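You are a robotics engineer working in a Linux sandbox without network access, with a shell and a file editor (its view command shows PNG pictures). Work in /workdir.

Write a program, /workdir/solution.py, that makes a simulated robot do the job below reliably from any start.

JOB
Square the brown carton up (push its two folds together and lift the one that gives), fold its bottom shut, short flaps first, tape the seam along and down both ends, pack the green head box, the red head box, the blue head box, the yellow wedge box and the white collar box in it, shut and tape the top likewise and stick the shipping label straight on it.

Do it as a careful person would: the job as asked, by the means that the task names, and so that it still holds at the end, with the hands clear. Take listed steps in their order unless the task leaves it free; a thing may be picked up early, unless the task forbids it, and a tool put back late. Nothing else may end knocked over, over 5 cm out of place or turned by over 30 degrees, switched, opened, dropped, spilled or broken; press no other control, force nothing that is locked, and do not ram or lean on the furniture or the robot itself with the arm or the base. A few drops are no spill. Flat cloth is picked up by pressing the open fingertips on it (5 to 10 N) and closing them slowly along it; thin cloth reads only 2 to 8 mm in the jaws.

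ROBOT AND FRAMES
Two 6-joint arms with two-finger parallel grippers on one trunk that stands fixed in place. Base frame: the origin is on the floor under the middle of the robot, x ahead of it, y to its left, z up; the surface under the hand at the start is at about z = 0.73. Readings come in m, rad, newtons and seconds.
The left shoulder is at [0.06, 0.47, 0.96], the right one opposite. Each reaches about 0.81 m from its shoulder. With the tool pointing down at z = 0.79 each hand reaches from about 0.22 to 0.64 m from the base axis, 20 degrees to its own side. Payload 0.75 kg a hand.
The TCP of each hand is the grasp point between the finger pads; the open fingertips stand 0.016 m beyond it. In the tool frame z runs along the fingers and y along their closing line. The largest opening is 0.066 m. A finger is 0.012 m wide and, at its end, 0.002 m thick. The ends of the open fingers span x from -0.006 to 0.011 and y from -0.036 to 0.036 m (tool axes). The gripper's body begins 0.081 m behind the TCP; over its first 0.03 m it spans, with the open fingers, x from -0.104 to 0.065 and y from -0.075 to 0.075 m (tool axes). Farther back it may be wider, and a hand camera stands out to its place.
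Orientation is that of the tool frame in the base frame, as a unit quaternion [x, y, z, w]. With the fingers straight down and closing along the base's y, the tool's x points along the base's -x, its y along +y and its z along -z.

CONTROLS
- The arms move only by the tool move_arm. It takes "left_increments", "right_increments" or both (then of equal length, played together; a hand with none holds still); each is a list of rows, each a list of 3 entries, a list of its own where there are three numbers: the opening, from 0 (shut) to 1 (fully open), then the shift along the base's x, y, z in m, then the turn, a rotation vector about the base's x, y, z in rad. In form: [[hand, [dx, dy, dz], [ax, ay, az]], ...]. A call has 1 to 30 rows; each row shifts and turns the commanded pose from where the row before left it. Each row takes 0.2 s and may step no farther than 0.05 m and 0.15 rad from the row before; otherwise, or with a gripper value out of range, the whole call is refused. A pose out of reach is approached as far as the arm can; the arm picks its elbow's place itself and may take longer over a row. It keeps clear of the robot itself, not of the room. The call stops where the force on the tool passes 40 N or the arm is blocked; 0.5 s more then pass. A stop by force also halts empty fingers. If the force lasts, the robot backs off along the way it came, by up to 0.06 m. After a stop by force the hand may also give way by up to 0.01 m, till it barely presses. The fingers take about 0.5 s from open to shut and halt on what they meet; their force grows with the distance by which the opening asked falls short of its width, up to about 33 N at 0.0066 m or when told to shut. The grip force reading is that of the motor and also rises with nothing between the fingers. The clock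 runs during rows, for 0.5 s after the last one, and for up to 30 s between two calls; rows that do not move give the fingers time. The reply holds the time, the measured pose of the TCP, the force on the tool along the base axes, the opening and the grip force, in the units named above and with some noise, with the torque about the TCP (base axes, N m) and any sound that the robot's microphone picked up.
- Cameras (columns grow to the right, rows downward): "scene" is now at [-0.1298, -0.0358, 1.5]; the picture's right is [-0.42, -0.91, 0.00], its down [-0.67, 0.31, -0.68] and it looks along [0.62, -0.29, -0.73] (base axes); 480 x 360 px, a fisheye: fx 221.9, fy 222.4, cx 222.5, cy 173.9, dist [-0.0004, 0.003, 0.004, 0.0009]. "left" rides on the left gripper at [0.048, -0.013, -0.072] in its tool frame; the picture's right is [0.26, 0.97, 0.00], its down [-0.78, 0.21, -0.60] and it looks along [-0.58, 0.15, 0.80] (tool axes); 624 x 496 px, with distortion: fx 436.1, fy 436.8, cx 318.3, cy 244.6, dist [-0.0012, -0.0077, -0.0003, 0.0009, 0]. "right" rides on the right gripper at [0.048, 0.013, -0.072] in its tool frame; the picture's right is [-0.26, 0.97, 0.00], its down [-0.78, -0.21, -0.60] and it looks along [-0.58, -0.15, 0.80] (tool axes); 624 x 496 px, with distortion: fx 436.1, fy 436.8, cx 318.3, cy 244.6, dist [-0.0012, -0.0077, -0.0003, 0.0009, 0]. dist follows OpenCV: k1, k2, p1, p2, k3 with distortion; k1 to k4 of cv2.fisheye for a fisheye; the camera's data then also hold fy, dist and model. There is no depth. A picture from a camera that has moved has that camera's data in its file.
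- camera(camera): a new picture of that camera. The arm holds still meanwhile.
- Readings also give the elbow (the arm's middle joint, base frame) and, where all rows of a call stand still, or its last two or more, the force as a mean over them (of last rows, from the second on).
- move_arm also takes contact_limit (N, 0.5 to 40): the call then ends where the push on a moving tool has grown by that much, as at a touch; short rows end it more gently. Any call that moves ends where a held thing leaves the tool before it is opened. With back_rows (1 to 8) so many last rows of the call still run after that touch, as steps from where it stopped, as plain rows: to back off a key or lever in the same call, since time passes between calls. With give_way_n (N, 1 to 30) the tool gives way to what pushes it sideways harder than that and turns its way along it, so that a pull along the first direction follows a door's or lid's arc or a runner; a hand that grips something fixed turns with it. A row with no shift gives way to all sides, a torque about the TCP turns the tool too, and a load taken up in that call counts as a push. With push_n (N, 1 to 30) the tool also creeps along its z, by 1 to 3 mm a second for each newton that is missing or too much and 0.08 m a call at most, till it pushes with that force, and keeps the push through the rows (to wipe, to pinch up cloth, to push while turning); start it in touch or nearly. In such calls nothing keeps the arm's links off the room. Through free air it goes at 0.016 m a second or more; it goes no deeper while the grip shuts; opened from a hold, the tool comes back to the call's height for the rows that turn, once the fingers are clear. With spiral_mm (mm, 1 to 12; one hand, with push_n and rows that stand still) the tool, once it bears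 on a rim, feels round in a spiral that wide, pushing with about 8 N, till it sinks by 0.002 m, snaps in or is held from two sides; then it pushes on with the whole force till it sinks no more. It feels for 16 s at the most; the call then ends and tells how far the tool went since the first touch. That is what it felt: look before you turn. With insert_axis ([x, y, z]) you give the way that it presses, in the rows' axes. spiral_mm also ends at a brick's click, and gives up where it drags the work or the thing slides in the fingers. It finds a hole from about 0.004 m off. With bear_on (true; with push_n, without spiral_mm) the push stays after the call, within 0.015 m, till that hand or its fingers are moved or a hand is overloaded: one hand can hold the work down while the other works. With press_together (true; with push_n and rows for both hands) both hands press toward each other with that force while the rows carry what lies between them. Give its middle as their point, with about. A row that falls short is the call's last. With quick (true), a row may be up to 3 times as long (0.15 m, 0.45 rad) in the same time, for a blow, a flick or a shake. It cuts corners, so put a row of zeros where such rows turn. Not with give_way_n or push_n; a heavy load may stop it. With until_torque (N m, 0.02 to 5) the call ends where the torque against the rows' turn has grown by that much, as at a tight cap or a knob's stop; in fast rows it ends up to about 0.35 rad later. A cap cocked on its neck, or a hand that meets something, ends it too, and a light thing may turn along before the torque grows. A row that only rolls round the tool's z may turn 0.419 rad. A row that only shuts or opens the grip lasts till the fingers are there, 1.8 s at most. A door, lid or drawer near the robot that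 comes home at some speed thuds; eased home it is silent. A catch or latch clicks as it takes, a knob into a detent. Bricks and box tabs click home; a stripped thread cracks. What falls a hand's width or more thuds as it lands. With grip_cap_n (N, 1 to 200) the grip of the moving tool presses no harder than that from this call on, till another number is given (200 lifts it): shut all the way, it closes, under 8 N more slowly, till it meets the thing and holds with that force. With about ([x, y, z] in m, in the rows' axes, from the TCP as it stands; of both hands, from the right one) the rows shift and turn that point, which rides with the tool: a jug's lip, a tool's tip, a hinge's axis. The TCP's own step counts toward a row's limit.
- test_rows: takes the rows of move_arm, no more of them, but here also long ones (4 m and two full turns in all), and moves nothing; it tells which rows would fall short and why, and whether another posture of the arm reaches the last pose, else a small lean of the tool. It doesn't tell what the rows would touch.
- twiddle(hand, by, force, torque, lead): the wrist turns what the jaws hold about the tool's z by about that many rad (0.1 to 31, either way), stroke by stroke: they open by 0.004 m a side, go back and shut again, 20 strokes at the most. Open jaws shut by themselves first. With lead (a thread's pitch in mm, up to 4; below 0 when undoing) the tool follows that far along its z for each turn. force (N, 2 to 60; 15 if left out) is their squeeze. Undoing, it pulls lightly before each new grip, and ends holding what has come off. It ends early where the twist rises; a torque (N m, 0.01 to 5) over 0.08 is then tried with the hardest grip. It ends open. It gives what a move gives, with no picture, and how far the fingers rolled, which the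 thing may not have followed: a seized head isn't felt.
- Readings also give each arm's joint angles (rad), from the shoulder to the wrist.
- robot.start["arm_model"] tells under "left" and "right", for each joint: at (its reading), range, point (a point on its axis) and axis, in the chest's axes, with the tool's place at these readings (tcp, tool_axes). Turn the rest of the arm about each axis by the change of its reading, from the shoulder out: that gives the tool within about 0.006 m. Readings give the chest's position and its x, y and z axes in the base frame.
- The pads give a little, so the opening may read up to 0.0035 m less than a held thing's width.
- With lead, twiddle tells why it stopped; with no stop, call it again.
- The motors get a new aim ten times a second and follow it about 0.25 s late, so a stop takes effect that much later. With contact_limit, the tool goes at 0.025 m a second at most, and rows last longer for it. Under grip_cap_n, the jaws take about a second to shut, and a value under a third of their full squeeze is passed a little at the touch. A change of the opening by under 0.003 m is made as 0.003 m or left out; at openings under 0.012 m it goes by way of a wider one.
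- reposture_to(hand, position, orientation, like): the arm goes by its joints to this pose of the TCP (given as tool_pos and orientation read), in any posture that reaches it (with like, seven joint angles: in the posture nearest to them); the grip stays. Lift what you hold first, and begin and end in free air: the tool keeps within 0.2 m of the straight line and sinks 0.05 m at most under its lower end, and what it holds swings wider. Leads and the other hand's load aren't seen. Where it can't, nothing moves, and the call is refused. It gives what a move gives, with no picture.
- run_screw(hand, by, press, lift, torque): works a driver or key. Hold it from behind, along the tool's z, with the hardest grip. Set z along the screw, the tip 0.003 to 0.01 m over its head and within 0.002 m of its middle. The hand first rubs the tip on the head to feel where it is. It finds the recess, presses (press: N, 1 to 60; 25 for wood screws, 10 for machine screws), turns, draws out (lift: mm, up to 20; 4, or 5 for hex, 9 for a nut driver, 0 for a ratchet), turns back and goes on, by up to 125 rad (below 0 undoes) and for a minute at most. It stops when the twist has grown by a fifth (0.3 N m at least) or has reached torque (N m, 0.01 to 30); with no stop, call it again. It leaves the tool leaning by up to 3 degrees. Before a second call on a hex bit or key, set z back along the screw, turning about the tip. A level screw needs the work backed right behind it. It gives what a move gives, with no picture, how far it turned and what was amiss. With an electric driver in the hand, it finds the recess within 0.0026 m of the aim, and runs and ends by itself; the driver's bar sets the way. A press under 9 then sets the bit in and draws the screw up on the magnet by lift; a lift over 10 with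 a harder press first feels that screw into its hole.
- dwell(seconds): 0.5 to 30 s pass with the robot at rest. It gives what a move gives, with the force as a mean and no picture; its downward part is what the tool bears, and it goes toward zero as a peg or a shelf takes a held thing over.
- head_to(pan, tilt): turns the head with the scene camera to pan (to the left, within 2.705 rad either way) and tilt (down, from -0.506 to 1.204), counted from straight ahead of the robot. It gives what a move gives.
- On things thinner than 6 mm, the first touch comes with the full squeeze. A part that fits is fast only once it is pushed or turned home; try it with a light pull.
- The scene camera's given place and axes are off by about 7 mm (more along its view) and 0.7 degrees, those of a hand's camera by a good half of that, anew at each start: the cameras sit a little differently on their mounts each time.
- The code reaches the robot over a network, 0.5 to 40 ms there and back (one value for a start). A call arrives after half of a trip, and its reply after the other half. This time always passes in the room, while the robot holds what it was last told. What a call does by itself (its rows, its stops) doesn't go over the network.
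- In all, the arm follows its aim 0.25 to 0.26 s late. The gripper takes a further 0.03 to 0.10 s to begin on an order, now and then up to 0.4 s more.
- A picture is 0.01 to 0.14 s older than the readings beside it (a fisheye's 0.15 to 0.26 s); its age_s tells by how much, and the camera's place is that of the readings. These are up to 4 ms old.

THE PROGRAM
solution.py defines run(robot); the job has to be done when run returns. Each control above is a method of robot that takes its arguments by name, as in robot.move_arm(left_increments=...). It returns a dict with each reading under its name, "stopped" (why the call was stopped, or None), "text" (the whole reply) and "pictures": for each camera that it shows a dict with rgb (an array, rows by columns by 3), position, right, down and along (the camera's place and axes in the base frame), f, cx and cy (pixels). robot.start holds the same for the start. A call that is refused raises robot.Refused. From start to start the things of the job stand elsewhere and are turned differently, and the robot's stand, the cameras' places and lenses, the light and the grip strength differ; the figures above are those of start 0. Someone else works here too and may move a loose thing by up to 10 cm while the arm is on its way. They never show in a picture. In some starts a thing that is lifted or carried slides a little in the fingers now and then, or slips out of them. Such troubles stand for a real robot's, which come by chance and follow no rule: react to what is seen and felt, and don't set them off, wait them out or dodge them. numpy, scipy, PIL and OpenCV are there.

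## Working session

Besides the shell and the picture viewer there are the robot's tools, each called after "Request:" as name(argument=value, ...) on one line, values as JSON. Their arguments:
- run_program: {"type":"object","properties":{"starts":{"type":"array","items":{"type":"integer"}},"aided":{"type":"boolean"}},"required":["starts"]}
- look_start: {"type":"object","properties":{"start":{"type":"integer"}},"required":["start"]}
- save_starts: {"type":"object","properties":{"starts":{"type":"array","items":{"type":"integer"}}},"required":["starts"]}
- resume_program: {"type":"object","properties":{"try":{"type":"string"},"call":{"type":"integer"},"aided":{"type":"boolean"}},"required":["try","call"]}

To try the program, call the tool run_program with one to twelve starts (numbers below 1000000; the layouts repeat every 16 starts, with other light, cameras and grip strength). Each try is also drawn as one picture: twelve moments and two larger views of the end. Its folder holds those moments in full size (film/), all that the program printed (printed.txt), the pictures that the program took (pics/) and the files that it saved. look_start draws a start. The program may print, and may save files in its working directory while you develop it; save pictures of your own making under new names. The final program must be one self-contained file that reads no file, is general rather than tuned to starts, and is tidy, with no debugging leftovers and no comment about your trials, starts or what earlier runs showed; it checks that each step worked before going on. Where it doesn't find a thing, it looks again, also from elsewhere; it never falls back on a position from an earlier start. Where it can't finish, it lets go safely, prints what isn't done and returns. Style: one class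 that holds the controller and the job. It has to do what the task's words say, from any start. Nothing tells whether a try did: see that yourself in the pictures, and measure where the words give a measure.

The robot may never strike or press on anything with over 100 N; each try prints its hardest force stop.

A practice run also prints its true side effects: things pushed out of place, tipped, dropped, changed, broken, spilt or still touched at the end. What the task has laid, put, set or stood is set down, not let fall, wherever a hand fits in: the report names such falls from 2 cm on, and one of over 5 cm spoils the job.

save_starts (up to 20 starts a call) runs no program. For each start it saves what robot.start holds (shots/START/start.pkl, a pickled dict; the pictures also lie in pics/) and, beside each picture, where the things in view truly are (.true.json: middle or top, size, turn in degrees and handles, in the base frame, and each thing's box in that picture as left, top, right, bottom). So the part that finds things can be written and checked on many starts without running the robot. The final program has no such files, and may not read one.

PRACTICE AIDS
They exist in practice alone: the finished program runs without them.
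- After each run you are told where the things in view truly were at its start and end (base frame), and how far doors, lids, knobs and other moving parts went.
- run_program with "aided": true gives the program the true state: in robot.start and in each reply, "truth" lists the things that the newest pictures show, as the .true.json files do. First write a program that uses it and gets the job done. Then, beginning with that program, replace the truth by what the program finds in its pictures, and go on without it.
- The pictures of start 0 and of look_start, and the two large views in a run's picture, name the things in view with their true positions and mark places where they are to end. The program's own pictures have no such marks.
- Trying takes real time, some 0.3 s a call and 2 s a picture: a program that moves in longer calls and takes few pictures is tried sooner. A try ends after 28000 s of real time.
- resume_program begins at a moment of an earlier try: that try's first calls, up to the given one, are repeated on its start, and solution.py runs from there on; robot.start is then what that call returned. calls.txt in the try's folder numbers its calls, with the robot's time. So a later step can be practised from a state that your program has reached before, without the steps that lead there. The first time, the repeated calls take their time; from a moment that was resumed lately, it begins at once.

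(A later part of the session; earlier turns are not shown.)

```bash
cd /workdir && cat src/30_vis.py src/40_ctrl.py
```

```text
# Vision. A view is a picture with its camera's data; a layer is a colour's name with the parts that have it.

def project(view, camera, points):
    c, d = apply(inverse(camera), points), view['dist']
    if view['model'] == 'fisheye':
        r = np.hypot(c[:, 0], c[:, 1]) + 1e-12
        t = np.arctan2(r, c[:, 2])
        xy = c[:, :2] * (t * (1 + d[0] * t ** 2 + d[1] * t ** 4 + d[2] * t ** 6 + d[3] * t ** 8) / r)[:, None]
    else:
        u, v = (c[:, :2] / np.maximum(c[:, 2:], 1e-3)).T
        r2 = np.minimum(u * u + v * v, 2.)
        k = 1 + d[0] * r2 + d[1] * r2 ** 2 + d[4] * r2 ** 3
        bend = np.clip([2 * d[2] * u * v + d[3] * (r2 + 2 * u * u), d[2] * (r2 + 2 * v * v) + 2 * d[3] * u * v], -.1, .1)
        xy = np.column_stack([u * k, v * k]) + bend.T
    return xy * view['focal'] + view['middle']


def sample(image, pixels):
    return map_coordinates(image, [pixels[..., 1], pixels[..., 0]], order=1)


def disc(radius):
    return cv2.getStructuringElement(cv2.MORPH_ELLIPSE, (2 * radius + 1,) * 2)


def chroma(view):
    """Logarithms of red over blue, of green over both, and of the brightness."""
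    r, g, b = np.log(cv2.GaussianBlur(view['rgb'], (0, 0), .8) + 4).transpose(2, 0, 1)
    return np.array([r - b, g - (r + b) / 2, np.maximum(np.maximum(r, g), b)])


def table_grid(step, height):
    x, y = np.mgrid[.15:.72:step, -.8:.45:step]
    return np.dstack([x, y, np.full(x.shape, height)])


def mat_colour(views):
    """The chroma of the mat, which is the bluest large patch on the table."""
    found = []
    for view in views:
        pixels = project(view, view['pose'], table_grid(.005, TABLE)[10:-20, 25:-25].reshape(-1, 3))
        found.append(np.column_stack([sample(channel, pixels) for channel in chroma(view)]))
    found = np.vstack(found)
    found = found[found[:, 2] > np.percentile(found[found[:, 2] > 0, 2], 75) - .8]
    mat = np.percentile(found, 15, axis=0)
    for _ in range(5):
        mat = np.median(found[np.abs(found[:, 0] - mat[0]) < .08], axis=0)
    return mat


def colour_maps(view, mat):
    """For each colour, how surely each pixel has it."""
    warm, green, bright = chroma(view) - mat[:, None, None].astype(np.float32)
    yellowish = green - np.maximum(.16, .28 * warm - .15)
    reddish = -green - .1 * warm - .03
    neutral = ((warm - .15) / .15, (.55 - warm) / .15, (.15 - np.abs(green)) / .1)
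    tests = {'brown': ((warm - .58) / .3, -reddish / .1, -yellowish / .1),
             'tape': ((warm - 1.1) / .2, -reddish / .1, -yellowish / .1),
             'yellow': ((warm - .8) / .4, yellowish / .1),
             'red': ((warm - .65) / .4, reddish / .15),
             'green': ((green - .25) / .25, (.65 - warm) / .2),
             'blue': ((-.2 - warm) / .2,),
             'plain': ((warm - .1) / .15, *neutral[1:]),
             'white': (*neutral, (bright + .45) / .3),
             'paper': (*neutral, (bright - .2) / .3),
             'grey': ((warm - .1) / .15, *neutral[1:], (np.abs(bright + .1) - .3) / .2),
             'dark': ((warm + .1) / .1, (1. - warm) / .2, (.2 - np.abs(green)) / .1, (-.65 - bright) / .2)}
    maps = {name: np.clip(.5 + np.minimum.reduce(terms), 0, 1) for name, terms in tests.items()}
    for name in (*BOXES, 'paper'):  # closes the gaps that the lettering leaves
        maps[name] = cv2.morphologyEx(maps[name], cv2.MORPH_CLOSE, disc(4))
    return maps


def contours(view, camera, parts, step):
    """Each part's outline as a polygon whose points lie at a share of the way between two numbered corners."""
    found, first = [], 0
    for part in parts:
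        local = apply(inverse(camera), part)
        if local[:, 2].min() > .02:
            ring = cv2.convexHull((local[:, :2] / local[:, 2:]).astype(np.float32), returnPoints=False).ravel()
            after = np.roll(ring, -1)
            counts = np.maximum(1, np.linalg.norm(part[ring] - part[after], axis=1) / step).astype(int)
            a, b, n = np.repeat(ring, counts), np.repeat(after, counts), np.repeat(counts, counts)
            share = (np.arange(len(n)) - np.repeat(np.cumsum(counts) - counts, counts)) / n
            polygon = project(view, camera, part[a] + share[:, None] * (part[b] - part[a]))
            found.append((polygon, a + first, b + first, share + .5 / n))
        first += len(part)
    return found


def paint(view, outlines):
    mask = np.zeros(view['rgb'].shape[:2], np.uint8)
    for polygon, *_ in outlines:
        cv2.fillConvexPoly(mask, np.round(np.clip(polygon, -9000, 9000) * 16).astype(np.int32), 1, shift=4)
    return mask


def cover(view, layers):
    """How many pixels of the layers have their colour, how many can be seen, and how many of it lie just outside."""
    inside = seen = outside = 0.
    for colour, parts in layers:
        mask = paint(view, contours(view, view['pose'], parts, .06))
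        x, y, w, h = cv2.boundingRect(mask)
        window = np.s_[max(y - 8, 0):y + h + 8, max(x - 8, 0):x + w + 8]
        mask, clear = mask[window], 1 - view['blind'][window]
        found = view['colours'][colour][window] * clear
        inside += (found * mask).sum()
        seen += (clear * mask).sum()
        outside += (found * (cv2.dilate(mask, disc(6)) - mask)).sum()
    return inside, seen, outside


def match(view, layers):
    """The layers' agreement with the view, from 0 to 1."""
    inside, seen, outside = cover(view, layers)
    return inside / (seen + outside + 30)


def search(views, model, start, spans, rounds=4):
    """Scans one parameter after the other for the layers that cover most of their colour and least else."""
    def score(x):
        return sum(2.3 * inside - seen for inside, seen, _ in (cover(view, model(x)) for view in views))

    x = np.array(start, float)
    for scale in .55 ** np.arange(rounds):
        for step in np.diag(spans)[np.nonzero(spans)]:
            x = max((x + step * scale * k / 3 for k in (0, 1, -1, 2, -2, 3, -3)), key=score)
    return x


def find_edges(view, camera, layers, reach):
    """Where the layers' outlines are seen: two corners, the share between them, the pixel and the normal."""
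    found, first = [(np.zeros(0, int), np.zeros(0, int), np.zeros(0), np.zeros((0, 2)), np.zeros((0, 2)))], 0
    along = np.arange(-reach - 4., reach + 5.)
    for colour, parts in layers:
        outlines = contours(view, camera, parts, .006)
        first, base = first + sum(map(len, parts)), first
        if not outlines:
            continue
        mask = paint(view, outlines).astype(np.float32)
        pixel, a, b, share = (np.concatenate(column) for column in zip(*outlines))
        run = np.vstack([np.roll(polygon, -1, 0) - polygon for polygon, *_ in outlines])
        pixel, normal = pixel + run / 2, run[:, ::-1] * [1, -1] / (np.linalg.norm(run, axis=1)[:, None] + 1e-9)
        keep = np.nonzero((sample(mask, pixel - 3 * normal) > .9) & (sample(mask, pixel + 3 * normal) < .1))[0]
        line = pixel[keep, None] + normal[keep, None] * along[:, None]
        level, clear = sample(view['colours'][colour], line), sample(1 - view['blind'], line) > .9
        windows = [np.lib.stride_tricks.sliding_window_view(v, 9, axis=1) for v in (level, clear)]
        drop = windows[0] @ np.array([1, 1, 1, 1, 0, -1, -1, -1, -1]) / 4 * windows[1].all(2)
        best = (drop * (1 - .3 * np.abs(along[4:-4]) / reach)).argmax(1)
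        sure = drop[np.arange(len(keep)), best] > .45
        keep, best = keep[sure], best[sure]
        line = pixel[keep, None] + normal[keep, None] * (along[best + 4, None] + np.arange(-3, 4))[..., None]
        rgb = np.dstack([sample(view['rgb'][..., c], line) for c in range(3)])
        contrast = rgb[:, :1] - rgb[:, -1:]
        filled = np.clip(((rgb - rgb[:, -1:]) * contrast).sum(2) / ((contrast ** 2).sum(2) + 1), 0, 1).sum(1)
        found.append((a[keep] + base, b[keep] + base, share[keep],
                      line[:, 3] + normal[keep] * (filled - 3.5)[:, None], normal[keep]))
    return [np.concatenate(column) for column in zip(*found)]


def fit(views, model, start, spread, reaches=(12, 7, 4, 3), cameras=None):
    """Fits the outlines of model(x) to the edges in the views; cameras(x) gives their poses if these are sought too.

    Returns the parameters, their uncertainty and the number of edge points that agree in each view.
    """
    def poses(x):
        return cameras(x) if cameras else [view['pose'] for view in views]

    def misses(x):
        corners = np.vstack([part for _, parts in model(x) for part in parts])
        return [((project(view, camera, corners[a] + share[:, None] * (corners[b] - corners[a])) - pixel) * normal).sum(1)
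                for view, camera, (a, b, share, pixel, normal) in zip(views, poses(x), edges)]

    x, spread = np.array(start, float), np.array(spread, float)
    for reach in reaches:
        edges = [find_edges(view, camera, model(x), reach) for view, camera in zip(views, poses(x))]
        miss = np.concatenate(misses(x))
        slope = np.column_stack([(np.concatenate(misses(x + step * 1e-3)) - miss) * 1e3 for step in np.diag(spread)])
        scale, step = max(reach / 3, 1.), np.zeros(len(x))
        for _ in range(6):
            weight = 1 / (1 + ((miss + slope @ step) / scale) ** 2) ** 2 / (2 * scale) ** 2
            certainty = slope.T @ (slope * weight[:, None]) + np.eye(len(x))
            step = -np.linalg.solve(certainty, slope.T @ (weight * miss) + (x - start) / spread)
        x += step * spread
    return x, np.sqrt(np.diag(np.linalg.inv(certainty))) * spread, [int((np.abs(m) < 1.5).sum()) for m in misses(x)]


def blobs(view, colour, height, inner, outer, count):
    """Places on the table where a disc is most of that colour and a ring round it least."""
    grid = table_grid(.004, height)
    pixels = project(view, view['pose'], grid.reshape(-1, 3))
    top = sample(view['colours'][colour] * (1 - view['blind']), pixels).reshape(grid.shape[:2])
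    radius = np.hypot(*np.mgrid[-outer - .016:outer + .018:.004, -outer - .016:outer + .018:.004])
    core, ring = radius < inner, np.abs(radius - outer - .008) < .008
    score = cv2.filter2D(top, -1, core / core.sum() - ring / ring.sum())
    for _ in range(count):
        best = np.unravel_index(score.argmax(), score.shape)
        if score[best] < .2:
            return
        yield grid[best][:2]
        score[np.linalg.norm(grid - grid[best], axis=2) < outer] = 0


def camera_pose(view, offsets, mount):
    frame = view['read']
    if 'joints' in view:
        frame = forward(view['camera'], view['joints'] + offsets) @ frame
    return nudged(frame, mount)


def require(condition, failure):
    if not condition:
        raise RuntimeError(failure)


PLINTH = slab((.27, 1.3, .1), (.04, 0, .78))
FURNITURE = [region((-1, -.6, 0), (.175, .6, .83)), region((-1, -.2, 0), (-.03, .2, 1.7)),
             bounds(pose((.63, -.42, TABLE), ry(17)), [slab((.2, .58, .28), (.1, 0, .14))])]  # the last holds the leaflet
GUN_HEAD = slab((.07, .07, .058), (.213, -.015, GUN_HEIGHT))
# By what a thing is first told: a colour, its height, the radii of a disc within it and of one round it, the
# disc's middle in the thing's axes, and the headings to try.
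SIGNS = {'carton': ('brown', .008, .11, .22, (-.075, 0), range(45, 136, 9)),
         'gun': ('red', .055, .03, .042, ROLL[:2], range(-180, 180, 10)),
         'label': ('paper', FEEDER[2], .03, .07, (0, 0), range(-80, 81, 10)),
         **{name: (name, .016, .02, .06, (0, 0), range(0, 180, 12)) for name in BOXES}}
TITLES = {'carton': 'carton', 'gun': 'tape gun', 'label': 'label', **{name: name + ' box' for name in BOXES}}

# Where the work is done.
HEAD = {'pan': -.4, 'tilt': 1.}
PARKED = {'left': pose((.3, .55, 1.05), aim(0)), 'right': pose((.22, -.7, 1.05), aim(-50))}
SURVEY = {'right': ((.37, -.2), [(-30, 15, 60), (60, 45, -150), (90, 45, 120), (-60, 45, -150), (-180, 30, 90)]),
          'left': ((.38, .03), [(-180, 15, -60), (-120, 45, -120), (30, 45, 150), (-30, 30, -90), (-90, 45, 150)])}
LOOKOUTS = [('left', (.45, .25)), ('left', (.45, 0)), ('right', (.5, -.25)), ('right', (.5, -.55))]
WORK_AREA = [region((.1, -.46, 0), (.43, .115, 1)), region((.1, -.46, 0), (.475, .04, 1))]
SQUARING, FOLDING, BOTTOM_TAPING = np.array([[.335, -.145, 92], [.33, -.075, 98], [.3, -.23, 102]])
PACKING, TOP_TAPING = np.array([[.295, -.075, 92], [.31, -.225, 102.5]])
OPEN_CARTON = bounds(flat(PACKING), [slab((LENGTH, .28, .16), UP * .08)])
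GUN_GRIP, GUN_SWING = pose((.054, 0, -.003), aim(0, 10)), 28
GUN_HELD = inverse(pose((.049, 0, -.005), aim(0, 37.5)))  # swung in the fingers till it rests on the hand's camera
GUN_BALLS = np.array([[x, 0, 0, .016] for x in (-.055, -.03, 0, .03, .06)]
                     + [[*(ROLL + rz(a) @ (.03, 0, z)), .027] for a in range(0, 360, 60) for z in (-.008, .008)]
                     + [[.2, -.02, z, .022] for z in (-.015, .015)] + [[*ROLLER[:2], z, .014] for z in (-.018, 0, .018)])
GUN_REST = np.array([.33, -.65, 0])
PACKING_TILT = 20
GRIP_HEIGHTS = {'green': .022, 'red': .022, 'blue': .031, 'yellow': .022, 'white': .022}
# Where each box goes: how far from the seam, how it leans as it is let down, and how high it lies.
LANES = {'green': (.052, 20, 0), 'red': (-.0505, -20, 0), 'blue': (0, 0, 0),
         'yellow': (.049, 8, .03), 'white': (-.045, -6, .033)}
DRAG_POINTS = {'left': (.09, .06, .011), 'right': (-.12, 0, .015)}
PUSHES = ((2, 10), (2, 20), (3, 28), (6, 28), (10, 26), (15, 22), (22, 19), (32, 15), (45, 12), (50, 10), (65, 8), (85, 7))


class CartonPacker:
    """Controls both arms and does the job."""

    def __init__(self, robot):
        self.robot, self.reply = robot, robot.start
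        self.offsets = {hand: np.zeros(6) for hand in HANDS}
        self.mounts = {camera: np.zeros(6) for camera in (*HANDS, 'scene')}
        self.mats = {}
        self.grip = dict.fromkeys(HANDS, 1.)
        self.load = {hand: np.zeros((0, 4)) for hand in HANDS}  # balls round what is held, in tool axes
        self.weight = {hand: (TIP, 0.) for hand in HANDS}
        self.contact = dict.fromkeys(HANDS, TIP)
        self.push = {hand: np.zeros(3) for hand in HANDS}
        self.trim = {hand: np.zeros(6) for hand in HANDS}
        self.drift = {hand: np.zeros(6) for hand in HANDS}  # the way each joint turned last, from -1 to 1
        self.sent = {hand: self.reading(hand) for hand in HANDS}
        self.goal = {hand: self.tool(hand) for hand in HANDS}
        self.unsure = set(HANDS)  # hands whose commanded pose is not exactly known
        self.sounds = ''
        self.in_hand = GUN_HELD  # the gun in the right tool's axes
        self.places = {}  # of the things that lie on the table
        self.headroom = .09  # kept above the table on the way
        self.lying, self.corner, self.upper, self.lower = True, 2., np.zeros(4), np.zeros(4)  # of the carton

    # Readings.

    def reading(self, hand):
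        return pose(self.reply[hand + '_tool_pos'], Rotation.from_quat(self.reply[hand + '_orientation']).as_matrix())

    def joints(self, hand):
        return np.delete(np.array(self.reply[hand + '_joint angles']), 2)

    def width(self, hand):
        return self.reply[hand + '_width']

    def torques(self, hand, q):
        """What the joints bear from the push and from the weight that is held."""
        tool, points, axes = chain(hand, q)
        middle, weight = self.weight[hand]
        loads = ((self.contact[hand], self.push[hand]), (middle, UP * weight))
        return sum((np.cross(apply(tool, point) - points, force) * axes).sum(1) for point, force in loads)

    def error(self, hand, q):
        """How far each joint truly is from its reading."""
        return self.offsets[hand] + LINK_GIVE * (gravity(hand, q) - self.torques(hand, q))

    def tool(self, hand):
        q = self.joints(hand)
        return forward(hand, q + self.error(hand, q)) @ inverse(forward(hand, q)) @ self.reading(hand)

    def order(self, hand, q):
        """The joint angles to ask for so that the joints truly come to q."""
        weight = gravity(hand, q)
        friction = (STICTION + LOADED_STICTION * np.abs(weight)) * self.drift[hand]
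        return q - self.error(hand, q) + SERVO_GIVE * self.torques(hand, q) - DROOP * weight + friction

    def note_turn(self, hand, turn):
        self.drift[hand] = np.clip(self.drift[hand] + turn / .004, -1, 1)

    def posture(self, hand, frame, near=None):
        near = self.joints(hand) if near is None else near
        q = solve(hand, frame, near)
        return near if q is None else q

    def miss(self, hand):
        return difference(self.tool(hand), self.goal[hand])

    def balls(self, hand):
        return np.vstack([hand_balls(max(self.width(hand), self.grip[hand] * JAW)), self.load[hand]])

    # Motion.

    def play(self, rows, **options):
        """Sends one call of rows per hand; returns why it ended early, if it did."""
        before = {hand: self.reading(hand) for hand in rows}
        self.reply = self.robot.move_arm(**{hand + '_increments': r for hand, r in rows.items()}, **options)
        self.sounds += self.reply.get('heard', '') + ' '
        why = self.reply['stopped'] or next((key for key in self.reply if 'out of reach' in key), None)
        if why or 'push_n' in options:
            self.unsure |= set(rows)
        for hand in rows if why else ():
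            if "row's line" in why:
                whole = np.sum([np.r_[shift, turn] for _, shift, turn in rows[hand]], axis=0)
                share = whole[:3] @ (self.reading(hand) - before[hand])[:3, 3] / (whole[:3] @ whole[:3])
                self.sent[hand] = moved(self.sent[hand], whole * (share - 1))
            else:
                self.sent[hand] = self.reading(hand)
            self.push[hand], self.trim[hand], self.goal[hand] = np.zeros(3), np.zeros(6), self.tool(hand)
        return why

    def row(self, hand, target):
        step = difference(self.sent[hand], target)
        step[:3] *= min(1, .0499 / (np.linalg.norm(step[:3]) + 1e-9))
        step[3:] *= min(1, .149 / (np.linalg.norm(step[3:]) + 1e-9))
        self.sent[hand] = moved(self.sent[hand], step)
        return [self.grip[hand], step[:3].tolist(), step[3:].tolist()]

    def move(self, paths, speed=.15, turn=.5, push=None, wait=0, **options):
        """Moves hands together along straight lines through a pose or as many poses each.

        push gives the force with which each hand is to bear on its contact, at the end or at each pose.
        """
        paths = {hand: [self.goal[hand], *np.reshape(path, (-1, 4, 4))] for hand, path in paths.items()}
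        count = len(next(iter(paths.values()))) - 1
        forces = {hand: np.vstack([self.push[hand], np.broadcast_to((push or {}).get(hand, 0.), (count, 3))])
                  for hand in paths}
        costs = np.full(count, 1e-6)
        for hand, path in paths.items():
            steps = np.array([difference(a, b) for a, b in zip(path, path[1:])])
            costs = np.max([costs, np.linalg.norm(steps[:, :3], axis=1) / (.2 * speed),
                            np.linalg.norm(steps[:, 3:], axis=1) / (.2 * turn),
                            np.linalg.norm(np.diff(forces[hand], axis=0), axis=1) / 3], axis=0)
        total = np.r_[0, np.cumsum(costs)]
        shares = np.interp(np.linspace(0, total[-1], math.ceil(total[-1]) + 1)[1:], total, np.arange(count + 1))
        shares = np.r_[shares, [count] * wait]
        for first in range(0, len(shares), 30):
            rows = {hand: [] for hand in paths}
            for hand, path in paths.items():
                q = self.posture(hand, self.goal[hand])
                for share in shares[first:first + 30]:
                    k = min(int(share), count - 1)
                    goal = self.goal[hand] = blend(path[k], path[k + 1], share - k)
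                    self.push[hand] = forces[hand][k] + (share - k) * (forces[hand][k + 1] - forces[hand][k])
                    q, before = self.posture(hand, goal, q), q
                    self.note_turn(hand, q - before)
                    target = forward(hand, self.order(hand, q)) @ inverse(forward(hand, q)) @ goal
                    rows[hand].append(self.row(hand, moved(target, self.trim[hand])))
            why = self.play(rows, **options)
            if why:
                return why
        return None

    def glide(self, paths, **options):
        """A move that has to run to its end."""
        why = self.move(paths, **options)
        require(not why, f'a move was cut short ({why})')

    def settle(self, *hands, within=.002, tries=3):
        """Makes up for what the joints' friction leaves of a move."""
        for _ in range(tries):
            off = [hand for hand in hands if np.linalg.norm(self.miss(hand)[:3]) > within]
            if not off:
                return
            for hand in off:
                self.note_turn(hand, self.posture(hand, self.goal[hand]) - self.posture(hand, self.tool(hand)))
                self.trim[hand] = self.trim[hand] + .75 * self.miss(hand)
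            self.glide({hand: self.goal[hand] for hand in off}, push=dict(self.push))

    def touch(self, hand, expected, way=-UP, doubt=.007, force=4):
        """Moves slowly on till the hand meets something near a pose; returns by how much it went beyond that pose."""
        for _ in range(3):
            met = self.move({hand: shifted(expected, way * (doubt + .012))}, speed=.02, contact_limit=force)
            beyond = way @ (self.tool(hand) - expected)[:3, 3]
            if not met or beyond > -doubt:
                break
        return np.clip(beyond, -doubt, doubt)

    def jaws(self, hand, opening, rows=4, **options):
        self.grip[hand] = min(opening / JAW, 1.)
        return self.move({hand: self.goal[hand]}, push=dict(self.push), wait=rows, **options)

    def gap_function(self, hand, obstacles):
        """The distance of that arm, by its joint angles, from the obstacles and the other arm."""
        other, balls = OTHER[hand], self.balls(hand)
        others, sizes = arm_balls(other, self.joints(other) + self.offsets[other], self.balls(other))

        def gap(q):
            points, radii = arm_balls(hand, q, balls)
            between = np.linalg.norm(points[:, None] - others, axis=2) - radii[:, None] - sizes
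            return min((distances(points, obstacles) - radii).min(), between.min() - .01)
        return gap

    def ease(self, hand, poses, obstacles=(), opening=0., bend=1):
        """How well a hand can pass through poses; below 0 it is short of reach or of room."""
        q, worst = solve(hand, poses[0], bend=bend), 1.
        for frame in poses:
            q = None if q is None else solve(hand, frame, q)
            if q is None:
                return -1.
            worst = min(worst, margin(q) - .08, q[4] * bend - .25)
            if obstacles and worst > 0:
                worst = min(worst, 30 * clearance(hand, q, opening, obstacles))
        return worst

    def go(self, hand, goal, room=.025, speed=.22, bend=1):
        """Takes a hand to a pose by its joints, round everything that is known."""
        end = solve(hand, goal, bend=bend)
        require(margin(end) > 0, f'the {hand} hand cannot reach {goal[:3, 3].round(2)}')
        self.push[hand], self.trim[hand] = np.zeros(3), np.zeros(6)
        begin = self.posture(hand, self.sent[hand])
        if hand in self.unsure:
            self.reposture(hand, begin)
        obstacles = [*self.obstacles(), region((-1, -2, 0), (2, 2, TABLE + self.headroom))]
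        way = plan(2 * begin - self.order(hand, begin), end, self.gap_function(hand, obstacles), room)
        require(way, f'there is no free way for the {hand} hand')
        self.note_turn(hand, way[-1] - way[-2])
        way = [begin] + [self.order(hand, q) for q in way[1:]]
        rows = []
        for a, b in zip(way, way[1:]):
            if a[4] * b[4] < 0:  # a straight wrist is crossed by its pitch alone
                straight, side = a + (b - a) * a[4] / (a[4] - b[4]), np.eye(6)[4] * np.sign(a[4]) * .15
                self.send(hand, rows + self.joint_rows(hand, a, straight + side, speed))
                rows, a = [], straight - side
                self.reposture(hand, a)
            rows += self.joint_rows(hand, a, b, speed)
        self.goal[hand] = goal
        self.send(hand, rows)

    def reposture(self, hand, q):
        frame = self.sent[hand] = forward(hand, q)
        self.unsure.discard(hand)
        self.reply = self.robot.reposture_to(hand=hand, position=frame[:3, 3].tolist(), like=np.insert(q, 2, 0).tolist(),
                                             orientation=Rotation.from_matrix(frame[:3, :3]).as_quat().tolist())

    def joint_rows(self, hand, a, b, speed):
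        frames = [forward(hand, q) for q in np.linspace(a, b, 21)]
        steps = np.array([difference(p, q) for p, q in zip(frames, frames[1:])]) * 20
        count = max(np.abs(b - a).max() / .2, np.linalg.norm(steps[:, :3], axis=1).max() / (.2 * speed),
                    np.linalg.norm(steps[:, 3:], axis=1).max() / .13)
        return [self.row(hand, forward(hand, q)) for q in np.linspace(a, b, int(count) + 2)[1:]]

    def send(self, hand, rows):
        for first in range(0, len(rows), 30):
            why = self.play({hand: rows[first:first + 30]})
            require(not why, f'the {hand} hand was stopped on its way ({why})')
```

```bash
cd /workdir && cat src/50_see.py src/60_boxes.py
```

```text
    # Seeing.

    def look(self, camera):
        picture = self.robot.camera(camera=camera)['pictures'][camera]
        zoom = 2 if camera == 'scene' else 1
        view = {'camera': camera, 'model': picture['model'], 'dist': picture['dist'],
                'rgb': cv2.resize(picture['rgb'].astype(np.float32), None, fx=zoom, fy=zoom),
                'focal': np.array([picture['f'], picture['fy']]) * zoom,
                'middle': (np.array([picture['cx'], picture['cy']]) + .5) * zoom - .5,
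                'read': pose(picture['position'], np.column_stack([picture[k] for k in ('right', 'down', 'along')]))}
        if camera != 'scene':
            q = self.joints(camera)
            view['read'] = inverse(forward(camera, q)) @ view['read']
            view['joints'] = q + self.error(camera, q) - self.offsets[camera]
        view['pose'] = camera_pose(view, self.offsets.get(camera), self.mounts[camera])
        if camera in self.mats:
            self.classify(view)
        return view

    def classify(self, view):
        """Adds the colours to a view, and the pixels in which the robot itself may be in the way."""
        camera = view['camera']
        view['colours'] = colour_maps(view, self.mats[camera])
        blind = np.zeros(view['rgb'].shape[:2], np.uint8)
        for hand in HANDS:
            points, radii = arm_balls(hand, self.joints(hand) + self.offsets[hand], hand_balls(self.width(hand)))
            depths = (points - view['pose'][:3, 3]) @ view['pose'][:3, 2]
            for pixel, depth, radius in zip(project(view, view['pose'], points), depths, radii):
                if hand != camera and depth > .05 and np.abs(pixel).max() < 3000:
                    cv2.circle(blind, pixel.astype(int).tolist(), int(view['focal'][0] * (radius + .015) / depth), 1, -1)
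        dark, plain = (np.uint8(view['colours'][name] > .5) for name in ('dark', 'plain'))
        if camera == 'scene':
            blind |= cv2.dilate(paint(view, contours(view, view['pose'], [PLINTH], .1)), disc(6))
            blind &= cv2.dilate(cv2.morphologyEx(dark | plain, cv2.MORPH_OPEN, disc(2)), disc(3))
        else:
            blind = cv2.dilate(cv2.morphologyEx(dark, cv2.MORPH_OPEN, disc(6)), disc(2))
        view['blind'] = blind.astype(np.float32)

    def carton_pose(self, place, corner):
        """The carton's middle; its x runs along the long walls to the left."""
        if self.lying:
            return lying_pose(place, corner)
        return flat(place, TABLE + HEIGHT / 2 + (FLAP if self.lower[0] < 45 else .002))

    def rim(self):
        return shifted(self.carton_pose(self.places['carton'], self.corner), UP * HEIGHT / 2)

    def layers(self, name, place):
        """How a thing looks that lies at a place."""
        if name == 'carton':
            parts = carton_parts(self.corner, self.upper, self.lower)
            return [('brown', placed(self.carton_pose(place, self.corner), parts))]
        if name == 'gun':
            return gun_layers(flat(place, TABLE + GUN_HEIGHT))
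        return feeder_layers(place) if name == 'label' else box_layers(name, place)

    def outline(self, name, place):
        frame = flat(place)
        parts = [part for _, parts in self.layers(name, place) for part in placed(inverse(frame), parts)]
        return bounds(frame, parts + [GUN_HEAD] * (name == 'gun'))

    def obstacles(self, *ignored):
        return FURNITURE + [self.outline(name, place) for name, place in self.places.items() if name not in ignored]

    def spot(self, view, name):
        """Seeks a thing all over the table in one view; returns its place or None."""
        colour, height, inner, outer, middle, headings = SIGNS[name]

        def model(place):
            return self.layers(name, place)

        found = []
        for blob in blobs(view, colour, TABLE + height, inner, outer, 5):
            trials = [np.r_[blob - rz(h)[:2, :2] @ middle, h] for h in headings]
            place = search([view], model, max(trials, key=lambda p: match(view, model(p))), (inner / 2, inner / 2, 15), 3)
            place = fit([view], model, place, (.01, .01, 10))[0]
            found.append((match(view, model(place)), place))
        score, place = max(found, key=lambda item: item[0], default=(0, None))
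        return place if score > .5 else None

    def refind(self, view, name):
        """Corrects a thing's place by one view; tells whether the thing was seen."""
        def model(place):
            return self.layers(name, place)

        place = search([view], model, self.places[name], (.012, .012, 9), 3)
        place = fit([view], model, place, (.01, .01, 10))[0]
        score = match(view, model(place))
        if score < .9 and (other := self.spot(view, name)) is not None and match(view, model(other)) > score + .03:
            place, score = other, match(view, model(other))
        if score > .55:
            self.places[name] = place
        return score > .55

    def seek(self, name):
        """Looks for a thing with the head, then with each hand, till it is found."""
        for hand, point in [(None, None), ('scene', None), *LOOKOUTS]:
            if hand == 'scene':
                self.park()
            elif hand:
                self.grip[hand] = 1.
                self.go(hand, eye_at(hand, [*point, TABLE], .4, aim(0)))
            view = self.look(hand or 'scene')
            if name in self.places:
                if self.refind(view, name):
                    return
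            elif (place := self.spot(view, name)) is not None:
                self.places[name] = place
                return
        raise RuntimeError(f'the {TITLES[name]} is not to be seen')

    def see_carton(self, doubt=.015, corner=2., flaps=(0, 0, 0, 0), cameras=('scene',)):
        """Measures the carton's place, corner and upper flaps, given how far each may be from what is expected."""
        def model(x):
            return [('brown', placed(self.carton_pose(x[:3], x[3]), carton_parts(x[3], x[4:], self.lower)))]

        views = [self.look(camera) for camera in cameras]
        spread = np.r_[doubt, doubt, doubt * 400, corner, flaps]
        x = search(views, model, np.r_[self.places['carton'], self.corner, self.upper], spread, 3)
        x = fit(views, model, x, spread + 1e-3)[0]
        self.places['carton'], self.corner, self.upper = x[:3], x[3], x[4:]
        return match(views[0], model(x))

    def calibrate(self, views):
        """Fits the joints' offsets, the cameras' mounts and the things' places to the views, all at once."""
        names = [name for name in ('carton', *BOXES) if name in self.places]
        cameras = [*HANDS, 'scene']
        mount = [.004] * 3 + [.007] * 3
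        spread = np.r_[np.tile(np.radians([1, 1, 1, 3, 2, 3]), 2), mount, mount, [.007] * 3 + [.012] * 3,
                       np.tile([.0008] * 3 + [.003] * 3, len(views)), np.tile([.03, .03, 15], len(names))]
        start = np.r_[np.zeros(30 + 6 * len(views)), np.concatenate([self.places[name] for name in names])]

        def places(x):
            return dict(zip(names, x[-3 * len(names):].reshape(-1, 3)))

        def model(x):
            return [layer for name, place in places(x).items() for layer in self.layers(name, place)]

        def poses(x):
            rows = x[:30 + 6 * len(views)].reshape(-1, 6)
            return [nudged(camera_pose(view, rows[cameras.index(view['camera'])], rows[2 + cameras.index(view['camera'])]),
                           own * (view['camera'] != 'scene')) for view, own in zip(views, rows[5:])]

        x, _, counts = fit(views, model, start, spread, (70, 50, 30, 18, 10, 6, 4, 3), poses)
        self.offsets = dict(zip(HANDS, x[:12].reshape(2, 6)))
        self.mounts = dict(zip(cameras, x[12:30].reshape(3, 6)))
        self.places.update(places(x))
        for view, camera in zip(views, poses(x)):
            view['pose'] = camera
        for hand in HANDS:
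            self.goal[hand] = self.tool(hand)
        return counts

    # Finding everything.

    def park(self, *hands):
        for hand in hands or HANDS:
            if np.linalg.norm(difference(self.goal[hand], PARKED[hand])) > .02:
                self.go(hand, PARKED[hand])

    def survey(self):
        """Finds the things, and learns from them how the arms and the cameras truly stand."""
        self.park()
        self.reply = self.robot.head_to(**HEAD)
        taken = [(self.look('scene'), self.reply)]
        for hand, (middle, directions) in SURVEY.items():
            for direction in directions:
                self.go(hand, eye_at(hand, [*middle, TABLE], .36, aim(*direction)))
                taken.append((self.look(hand), self.reply))
            self.park(hand)
        views, latest = [view for view, _ in taken], self.reply
        for camera in (*HANDS, 'scene'):
            self.mats[camera] = mat_colour([view for view in views if view['camera'] == camera])
        for view, self.reply in taken:
            self.classify(view)
        self.reply = latest
        for name in ('carton', *BOXES):
            place = next((place for view in views if (place := self.spot(view, name)) is not None), None)
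            if place is not None:
                self.places[name] = place
        require('carton' in self.places, 'the carton is not to be seen')
        require(np.median(self.calibrate(views)) > 60, 'the cameras do not agree on where the things are')
        self.headroom = .04
        view = self.look('scene')
        for name in TITLES:
            if name in self.places and self.refind(view, name):
                continue
            self.places[name] = self.spot(view, name)
            if self.places[name] is None:
                del self.places[name]
                self.seek(name)

    # The small boxes. A grip is the tool's pose in the axes of a box, from the middle of its underside.

    @staticmethod
    def approach(hand, place, grip, lean=0):
        """The poses from which a hand looks at a box, comes down on it and grips it."""
        grasp = flat(place) @ pose(UP * (.015 + .0003 * abs(lean)), rx(lean)) @ pose(-UP * .015) @ grip
        return [eye_at(hand, apply(flat(place), UP * .015), .2, grasp[:3, :3]), shifted(grasp, UP * .045), grasp]

    def grips(self, name, place, obstacles, shapes, least=0.):
        """The ways to take a box by its long sides, the best first; a shape is a tilt, a lean, a shift and a height."""
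        found = []
        for hand, toward, (tilt, lean, shift, height) in product(HANDS, (0, 180), shapes):
            grip = turned(rz(toward)) @ pose((shift, 0, height), aim(0, tilt))
            ease = self.ease(hand, self.approach(hand, place, grip, lean), obstacles, BOXES[name][1] + .022)
            if ease > least:
                flaws = abs(tilt - PACKING_TILT) / 500 + abs(lean) / 70 + abs(shift) * 4 + .15 * (hand == 'right')
                found.append((flaws - min(ease, .2), hand, grip, lean))
        return [way[1:] for way in sorted(found, key=lambda way: way[0])]

    def packing_grips(self, name, place, least=0.):
        shapes = [(PACKING_TILT, 0, 0, GRIP_HEIGHTS[name])]
        return self.grips(name, place, [*self.obstacles(name, 'carton'), OPEN_CARTON], shapes, least)

    def pick(self, name, choose):
        """Takes a box up from the table by the first of the ways that choose(place) gives; returns it or None."""
        length, width, height = BOXES[name]
        for _ in range(6):
            expected = self.places[name]
            way = next(iter(choose(expected)), None)
            if way is None:
                return None
            hand, grip, lean = way[:3]
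            self.park(OTHER[hand])
            self.grip[hand] = 1.
            self.go(hand, self.approach(hand, expected, grip, lean)[0])
            if not self.refind(self.look(hand), name):
                self.seek(name)
                continue
            place = self.places[name]
            place[2] = expected[2] + wrap(place[2] - expected[2], 180)
            if np.linalg.norm(place[:2] - expected[:2]) > .015 or abs(place[2] - expected[2]) > 12:
                continue
            _, above, grasp = self.approach(hand, place, grip, lean)
            self.grip[hand] = min((width + .024) / JAW, 1.)
            self.glide({hand: above})
            self.settle(hand, tries=2)
            if not self.move({hand: grasp}, speed=.08):
                self.settle(hand, tries=3)
                self.jaws(hand, 0)
                if abs(self.width(hand) - width) < .006:
                    self.weight[hand] = (apply(inverse(grip), UP * height / 2), BOX_WEIGHTS[name])
                    self.load[hand] = np.array([[*apply(inverse(grip), (x, 0, height / 2)), .025]
                                                for x in (.015 - length / 2, 0, length / 2 - .015)])
                    self.glide({hand: shifted(grasp, UP * .055)}, speed=.1)
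                    return way
                self.jaws(hand, width + .024)
            self.glide({hand: above})
        raise RuntimeError(f'the {TITLES[name]} could not be picked up')

    def let_go(self, hand, opening):
        self.weight[hand], self.load[hand] = (TIP, 0.), np.zeros((0, 4))
        self.jaws(hand, opening)

    def in_the_way(self, name):
        length, width, _ = BOXES[name]
        edge = [(x * length, y * width, 0) for x in (-.5, 0, .5) for y in (-.5, .5)]
        return distances(apply(flat(self.places[name]), edge), WORK_AREA).min() < 0

    def ways_aside(self, name, place):
        """Ways to take a box, each with the nearest free place from which it can be packed."""
        length, width, _ = BOXES[name]
        others = self.obstacles(name)
        spares = np.mgrid[.23:.6:.025, -.44:.46:.025, -180:180:30].reshape(3, -1).T
        along = np.column_stack([np.cos(np.radians(spares[:, 2])), np.sin(np.radians(spares[:, 2])), 0 * spares[:, 2]])
        spines = [spares * [1, 1, 0] + UP * (TABLE + .005) + along * (length - width) * k for k in (-.5, 0, .5)]
        spares = spares[np.all([(distances(points, others) > .055) & (distances(points, WORK_AREA) > .035)
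                                for points in spines], axis=0)]
        spares = spares[np.argsort(np.hypot(*(spares - place)[:, :2].T) + np.abs(wrap(spares[:, 2] - place[2])) / 3000)]
        shapes = product((20, 0, 30, 40, 50, -15, -30), (0, -10, 10, -20, 20), (0, -.018), [.026])
        for hand, grip, lean in self.grips(name, place, self.obstacles(name, 'carton'), shapes)[:20]:
            for spare in spares[np.linalg.norm(spares[:, :2] - SHOULDER[hand][:2], axis=1) < .7]:
                if (self.ease(hand, self.approach(hand, spare, grip), others, width + .022) > .1
                        and self.packing_grips(name, spare, .1)):
                    yield hand, grip, lean, spare
                    break

    def set_aside(self, name):
        """Moves a box to a better place; tells whether there was a way to."""
        way = self.pick(name, lambda place: self.ways_aside(name, place))
        if way is None:
            return False
        hand, grip, _, spare = way
        del self.places[name]
        down = flat(spare) @ grip
        self.go(hand, shifted(down, UP * .055), room=.012)
        self.glide({hand: shifted(down, UP * .012)}, speed=.1)
        self.settle(hand, within=.004, tries=1)
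        self.glide({hand: shifted(down, -UP * .002)}, speed=.04)
        self.let_go(hand, BOXES[name][1] + .024)
        self.places[name] = spare
        self.glide({hand: shifted(down, UP * .06)})
        return True

    def clear_work_area(self):
        for _ in range(3):
            for name in sorted(BOXES, key=lambda name: -self.places[name][1]):
                if self.in_the_way(name) or not self.packing_grips(name, self.places[name], .02):
                    self.set_aside(name)
            self.park()
            view = self.look('scene')
            for name in BOXES:
                self.refind(view, name)
            if not any(map(self.in_the_way, BOXES)):
                return
        raise RuntimeError('the work area could not be cleared')
```

```bash
cd /workdir && cat src/70_square.py src/75_flaps.py
```

```text
    # Squaring the carton.

    @staticmethod
    def dragging(hand, point, start, end):
        """The path of a fingertip that stays on one point of the flat carton."""
        path = []
        for share in np.linspace(0, 1, 5):
            spot = apply(flat(start + share * (end - start)), point)
            reach = (spot - SHOULDER[hand])[:2]
            tilt = np.interp(np.linalg.norm(reach), (.3, .55), (-10, 11))
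            path.append(tip_at(spot, aim(bearing(reach), tilt, bearing(reach))))
        return path

    def drag(self, points, start, end):
        paths = {hand: self.dragging(hand, point, start, end) for hand, point in points.items()}
        for hand in paths:
            self.grip[hand] = 0.
            self.go(hand, shifted(paths[hand][0], UP * .06), room=.02)
        self.glide({hand: path[0] for hand, path in paths.items()}, speed=.06)
        if not self.move({hand: self.goal[hand] for hand in paths}, wait=8, push_n=11):
            self.move({hand: path[1:] for hand, path in paths.items()}, speed=.04, push_n=11)
        REP('dragged')
        self.glide({hand: shifted(self.goal[hand], UP * .07) for hand in paths}, speed=.1)
        self.places['carton'] = end

    def pulls(self, start):
        """Pulls of the right hand on the flat carton's left end, each with its cost and where the carton trails to."""
        ring = [(x, y, .005) for x in np.linspace(-.26, .11, 14) for y in (-.124, .124)]
        ring += [(x, y, .005) for x in (-.26, .11) for y in np.linspace(-.1, .1, 8)]
        others = self.obstacles('carton')[1:]
        for side, way, length in product((-.1, 0, .1), range(45, 181, 15), (.04, .08, .12)):
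            point, step = np.array([.09, side, .011]), rz(way) @ X * length
            heading = start[2] + 1300 * abs(side) * np.cross(rz(start[2]) @ unit(point + X * .075), step)[2]
            end = np.r_[(apply(flat(start), point) + step - rz(heading) @ point)[:2], heading]
            swept = np.vstack([apply(flat(start + share * (end - start)), ring) for share in (.25, .5, .75, 1)])
            room = min(distances(swept, others).min(), swept[:, 0].min() - .135, .015)
            if self.ease('right', self.dragging('right', point, start, end), others) > 0:
                yield np.linalg.norm((end - SQUARING) * (1, 1, .004)) - 10 * room, point, end

    def lay_out_carton(self):
        """Drags the flat carton to where both hands can square it."""
        for _ in range(8):
            self.seek('carton')
            place = self.places['carton']
            place[2] = 90 + wrap(place[2] - 90)
            if np.linalg.norm((place - SQUARING) / (.012, .015, 4)) < 1.2:
                return
            if self.ease('left', self.dragging('left', DRAG_POINTS['left'], place, SQUARING)) > .05:
                self.drag(DRAG_POINTS, place, SQUARING)
            else:
                _, point, end = min(self.pulls(place), key=lambda pull: pull[0])
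                self.drag({'right': point}, place, end)
                self.park('right')
        raise RuntimeError('the flat carton could not be laid out')

    def backstop(self, tilt, out=0., lift=0., force=0):
        """The left fingertip on the table before the left fold, aimed into the carton so as to bear a force."""
        point = (LENGTH / 2 + .004 + out - .00075 * force, .00055 * force, lift + .0001 * force)
        return flat(self.places['carton']) @ tip_at(point, aim(180, tilt, -90))

    def set_backstop(self, tilt):
        """Returns the table's height as the left fingertip feels it."""
        self.grip['left'] = 0.
        self.go('left', self.backstop(tilt, .02, .06))
        self.glide({'left': self.backstop(tilt, .012, .014)}, speed=.1)
        floor = -self.touch('left', self.backstop(tilt, .012)) - .003
        self.glide({'left': self.backstop(tilt, .012, floor)})
        return floor

    def push_folds(self):
        """Pushes the flat carton's folds together and lifts the right one as it gives."""
        base = flat(self.places['carton'])

        def finger(corner, lift, out=0.):
            point = (-LENGTH / 2 - WIDTH * cos(corner) - .004 - out, 0, WIDTH * (sin(corner) - sin(2)) + lift)
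            return base @ tip_at(point, aim(0, 25, 90))

        floor = self.set_backstop(25)
        self.grip['right'] = 0.
        self.go('right', finger(2, .06, .012))
        self.glide({'right': finger(2, .014, .01)}, speed=.1)
        level = .003 - self.touch('right', finger(2, 0, .01))
        self.glide({'right': finger(2, level, .01)})
        self.settle('right', within=.0015, tries=2)
        REP('ready')
        for corner, force in PUSHES:
            if self.move({'left': self.backstop(25 if corner < 48 else 48, 0, floor, force),
                          'right': finger(corner, level - .00008 * corner)},
                         speed=.04, turn=.3, push={'right': base[:3, 0] * force}):
                break
            REP(corner)
        else:
            self.glide({'right': [finger(corner, level) for corner in (70, 55, 40)]}, speed=.06)
        self.glide({'left': [self.backstop(48, .02, .01), self.backstop(48, .06, .07)],
                    'right': [shifted(self.goal['right'], step - base[:3, 0] * .05) for step in (0, UP * .08)]}, speed=.08)
        self.corner = 30.

    def overbend(self):
        """Bends the half-open carton well past square, so that it springs back to square."""
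        base = flat(self.places['carton'])
        along = base[:3, 0]

        def fork(corner, lift=0., out=0.):
            """One finger behind the right fold, and the other's tip on the upper wall."""
            x = JAW - out - LENGTH / 2 - WIDTH * cos(corner) - BOARD * sin(corner)
            return base @ tip_at((x, 0, 2 * BOARD + WIDTH * sin(corner) + lift), aim(0, 13, 90), TIP + Y * JAW / 2)

        floor = self.set_backstop(48)
        self.grip['right'], self.contact['right'] = 1., TIP - Y * JAW / 2 - UP * .01
        self.go('right', fork(self.corner, .05, .02))
        self.glide({'right': fork(self.corner, .003, .018)}, speed=.08)
        self.settle('right', within=.003, tries=1)
        for corner in (self.corner, *np.linspace(self.corner, 95, 5)[1:]):
            self.glide({'left': self.backstop(48, 0, floor, 8), 'right': fork(corner, .002)},
                       speed=.05, push={'right': along * 8})
            REP(round(corner))
        self.glide({'right': fork(97)}, speed=.04, push={'right': along * 4 - UP * 10})
        self.glide({'left': [self.backstop(48, .05, .01), self.backstop(48, .12, .1)]})
        REP('left gone')
        self.move({'right': [fork(corner) for corner in range(100, 136, 5)]}, speed=.05,
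                  push={'right': along * 3 - UP * 8})
        REP('135')
        self.move({'right': fork(137)}, push={'right': along * 9 - UP * 21}, wait=5)
        REP('max')
        self.glide({'right': [fork(corner, .002) for corner in range(135, 89, -5)] + [fork(90, .05, .01)]}, speed=.06)
        self.contact['right'], self.corner = TIP, 84.
        self.glide({'right': fork(90, .07, .14)})

    def square(self):
        for _ in range(6):
            if self.corner < 12:
                self.corner = 2.
                self.lay_out_carton()
                MARK('laid')
                self.push_folds()
            else:
                self.overbend()
            self.see_carton(doubt=.008, corner=30)
            MARK('opened')
            if abs(self.corner - 90) < 12:
                return
        raise RuntimeError('the carton could not be squared')

    # Moving the squared carton.

    def carry(self, to, turn=0, roll=30, depth=.068):
        """Takes the carton between two fingertips, turns it about the line between them and sets it down."""
        place = self.places['carton']
        start = pose(self.rim()[:3, 3] - UP * depth, rz(place[2]))
        corners = apply(inverse(start) @ self.carton_pose(place, self.corner),
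                        np.vstack(carton_parts(self.corner, self.upper, self.lower)))

        def finger(hand, frame, angle, out=0.):
            s = SIDE[hand]
            return frame @ tip_at(X * s * (LENGTH / 2 + .0045 + out), aim(90 + 90 * s - yaw[hand], 82, -s * (roll + angle)))

        def hands(frame, angle, out=0.):
            return {hand: finger(hand, frame, angle, out) for hand in HANDS}

        def squeeze(frame):
            return {hand: frame[:3, 0] * -10 * s for hand, s in SIDE.items()}

        yaw = dict.fromkeys(HANDS, 0)
        while yaw['left'] < 9 and clearance('left', solve('left', finger('left', start, 0, .03)), 0, FURNITURE) < .012:
            yaw['left'] += 1.5
        print('#yaw', yaw)
        paths, pushes = {hand: [] for hand in HANDS}, {hand: [] for hand in HANDS}
        for share in np.linspace(0, 1, 19):
            lowest = (corners @ rx(turn * share)[2]).min()
            end = flat(place + share * (to - place), TABLE - lowest + (.025 if share < 1 else -.004))
            for hand in HANDS:
                paths[hand].append(hands(end, turn * share)[hand])
                pushes[hand].append(squeeze(end)[hand])
        for hand, beside in hands(shifted(start, UP * .02), 0, .03).items():
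            self.grip[hand] = 0.
            bend = max((1, -1), key=lambda bend: min(self.ease(hand, [beside, *paths[hand]], bend=bend), .12))
            self.go(hand, beside, bend=bend)
        self.glide(hands(start, 0, .008), speed=.1)
        self.settle(*HANDS)
        self.glide(hands(start, 0), speed=.03, push=squeeze(start), wait=1)
        REP('squeezed')
        self.glide(paths, speed=.08, turn=.4, push=pushes)
        REP('down')
        self.glide(hands(end, turn, .03), speed=.05)
        self.glide(hands(shifted(end, UP * .06), turn, .04))
        self.places['carton'], self.lying = to.copy(), False
        if turn:
            self.corner, self.upper, self.lower = 180 - self.corner, self.lower[[2, 1, 0, 3]], self.upper[[2, 1, 0, 3]]
        require(self.see_carton() > .8, 'the carton did not come to stand')

    def nudge(self, to):
        """Pushes the upright carton along the table by an end wall."""
        place = self.places['carton']
        hand, shift = 'left' if to[1] < place[1] else 'right', to - place
        s = SIDE[hand]

        def behind(place, out=0.):
            return flat(place) @ tip_at((s * (LENGTH / 2 + out), 0, .05), aim(90 + 90 * s, 60))

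        swerve = np.clip(wrap(bearing(shift) - (place[2] + to[2]) / 2, 180), -4, 4)
        track = [place]
        for share in np.linspace(0, 1, 11)[1:]:
            heading = place[2] + shift[2] * share + 6 * swerve * share * (1 - share)
            step = rz((heading + track[-1][2]) / 2)[:2, 0] * -s * np.hypot(*shift[:2]) / 10
            track.append(np.r_[track[-1][:2] + step, heading])
        self.grip[hand] = 1.
        self.go(hand, behind(place, .03))
        self.settle(hand, within=.003, tries=2)
        self.glide({hand: [behind(place) for place in track]}, speed=.05, push={hand: flat(to)[:3, 0] * -s * 5})
        self.settle(hand, within=.004, tries=1)
        self.glide({hand: behind(track[-1], .03)}, speed=.1)
        self.places['carton'] = track[-1]
        require(self.see_carton() > .8, 'the carton is not where it was pushed')

    # The flaps. The left hand works on the left short flap and the near long one, the right hand on the others.

    def short_flap(self, hand, angle):
        """The pose of a fingertip on the outside of a short flap, and its force."""
        s, rim = SIDE[hand], self.rim()
        point = (s * (LENGTH / 2 + .002 - .03 * sin(angle) + .004 * cos(angle)), .022,
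                 .03 * cos(angle) + .003 * sin(angle) - .004)
        force = rim[:3, :3] @ (-s * cos(angle), 0, -sin(angle)) * max(angle, 0) / 15
        return rim @ tip_at(point, aim(90 + 90 * s, np.interp(angle, (0, 90, 130), (35, 20, 0)), -90 * s)), force

    def long_flap(self, hand, angle):
        """The same for a long flap; while that is steep, its edge meets the side of the finger."""
        s, rim = SIDE[hand], self.rim()
        point = (-s * np.interp(angle, (20, 50), (.035, 0)),
                 s * (WIDTH / 2 - .045 * sin(angle) + .006 * cos(angle) + .00045 * max(0, 30 - angle)),
                 .045 * cos(angle) + .004 * sin(angle))
        force = rim[:3, :3] @ (0, -s * cos(angle), -sin(angle)) * np.interp(angle, (-15, 20, 80, 90), (0, 3.5, 7, 14))
        return rim @ tip_at(point, aim(90 + 90 * s, np.interp(angle, (-60, 10), (32, 45)))), force

    def inside_flap(self, hand, angle):
        """The same for a fingertip that bends a long flap outward by an angle."""
        s, rim = SIDE[hand], self.rim()
        point = (0, s * (WIDTH / 2 + .002 + .047 * sin(angle) - .006 * cos(angle)), .047 * cos(angle) + .003 * sin(angle))
        force = rim[:3, :3] @ (0, s * cos(angle), -sin(angle)) * max(angle + 12, 0) / 12
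        return rim @ tip_at(point, aim(90 + 90 * s, 32)), force

    def reach_flaps(self, finger, angles):
        for hand, angle in angles.items():
            self.grip[hand] = 0.
            self.go(hand, shifted(finger(hand, angle)[0], UP * .06), room=.015)
        self.glide({hand: finger(hand, angle)[0] for hand, angle in angles.items()}, speed=.1)
        self.settle(*angles, within=.003, tries=2)

    def bend(self, finger, angles, settle=True):
        """Takes fingertips through lists of flap angles."""
        steps = {hand: [finger(hand, angle) for angle in course] for hand, course in angles.items()}
        self.glide({hand: [frame for frame, _ in course] for hand, course in steps.items()}, speed=.06,
                   push={hand: [force for _, force in course] for hand, course in steps.items()})
        if settle:
            self.settle(*angles, within=.005, tries=2)
        REP(str({h: round(a[-1]) for h, a in angles.items()}))

    def lift_off(self, *hands):
        self.glide({hand: shifted(self.goal[hand], UP * .06) for hand in hands}, speed=.1)

    def rest(self, seconds):
        self.reply = self.robot.dwell(seconds=seconds)

    def start_long_flaps(self, *hands):
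        self.lift_off(*hands)
        self.see_carton(doubt=.008)
        outside = {hand: self.upper[1 + SIDE[hand]] - 15 for hand in hands}
        self.reach_flaps(self.long_flap, outside)
        self.bend(self.long_flap, {hand: np.linspace(angle, 20, 5) for hand, angle in outside.items()})

    def shut_flaps(self, packed):
        """Creases the short flaps so far that they stay down, then the long ones over them.

        In the packed carton the left short flap has no room for that, and is held till a long flap lies over it.
        The empty carton is light, so the near long flap props it while the far one is folded.
        """
        free = ['right'] if packed else HANDS
        self.reach_flaps(self.short_flap, dict.fromkeys(HANDS, -20))
        for course in (0, 15, 30, 45), (60, 75, 90, 100):
            self.bend(self.short_flap, dict.fromkeys(HANDS, course))
        self.bend(self.short_flap, dict.fromkeys(free, range(110, 151, 10)))
        self.rest(20)
        self.bend(self.short_flap, dict.fromkeys(free, range(140, 79, -15)), settle=False)
        self.upper[[1, 3]] = 92
        self.start_long_flaps(*free)
        for hand in 'right', 'left':
            if hand not in free:
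                self.start_long_flaps(hand)
            for course in (35, 50), (60, 75):
                self.bend(self.long_flap, {hand: course})
            self.bend(self.long_flap, {hand: [90]}, settle=False)
            self.upper[1 + SIDE[hand]] = 53
        self.rest(10)
        self.bend(self.long_flap, dict.fromkeys(HANDS, (70, 45)), settle=False)
        self.glide({hand: [shifted(self.goal[hand], UP * .05 + self.rim()[:3, 0] * s * out) for out in (0, .1)]
                    for hand, s in SIDE.items()}, speed=.1)
        self.see_carton(doubt=.012)

    def splay(self):
        """Bends the long flaps outward, out of the way of the hand that packs."""
        self.reach_flaps(self.inside_flap, dict.fromkeys(HANDS, -18))
        for course in (0, 15), (25, 35), (45, 55), (65, 75):
            self.bend(self.inside_flap, dict.fromkeys(HANDS, course))
        self.rest(12)
        self.bend(self.inside_flap, dict.fromkeys(HANDS, (55, 25, 5)), settle=False)
        self.lift_off(*HANDS)
        self.upper[[0, 2]] = -45
        self.park()
        self.see_carton(doubt=.012, flaps=(15, 0, 15, 0))
```

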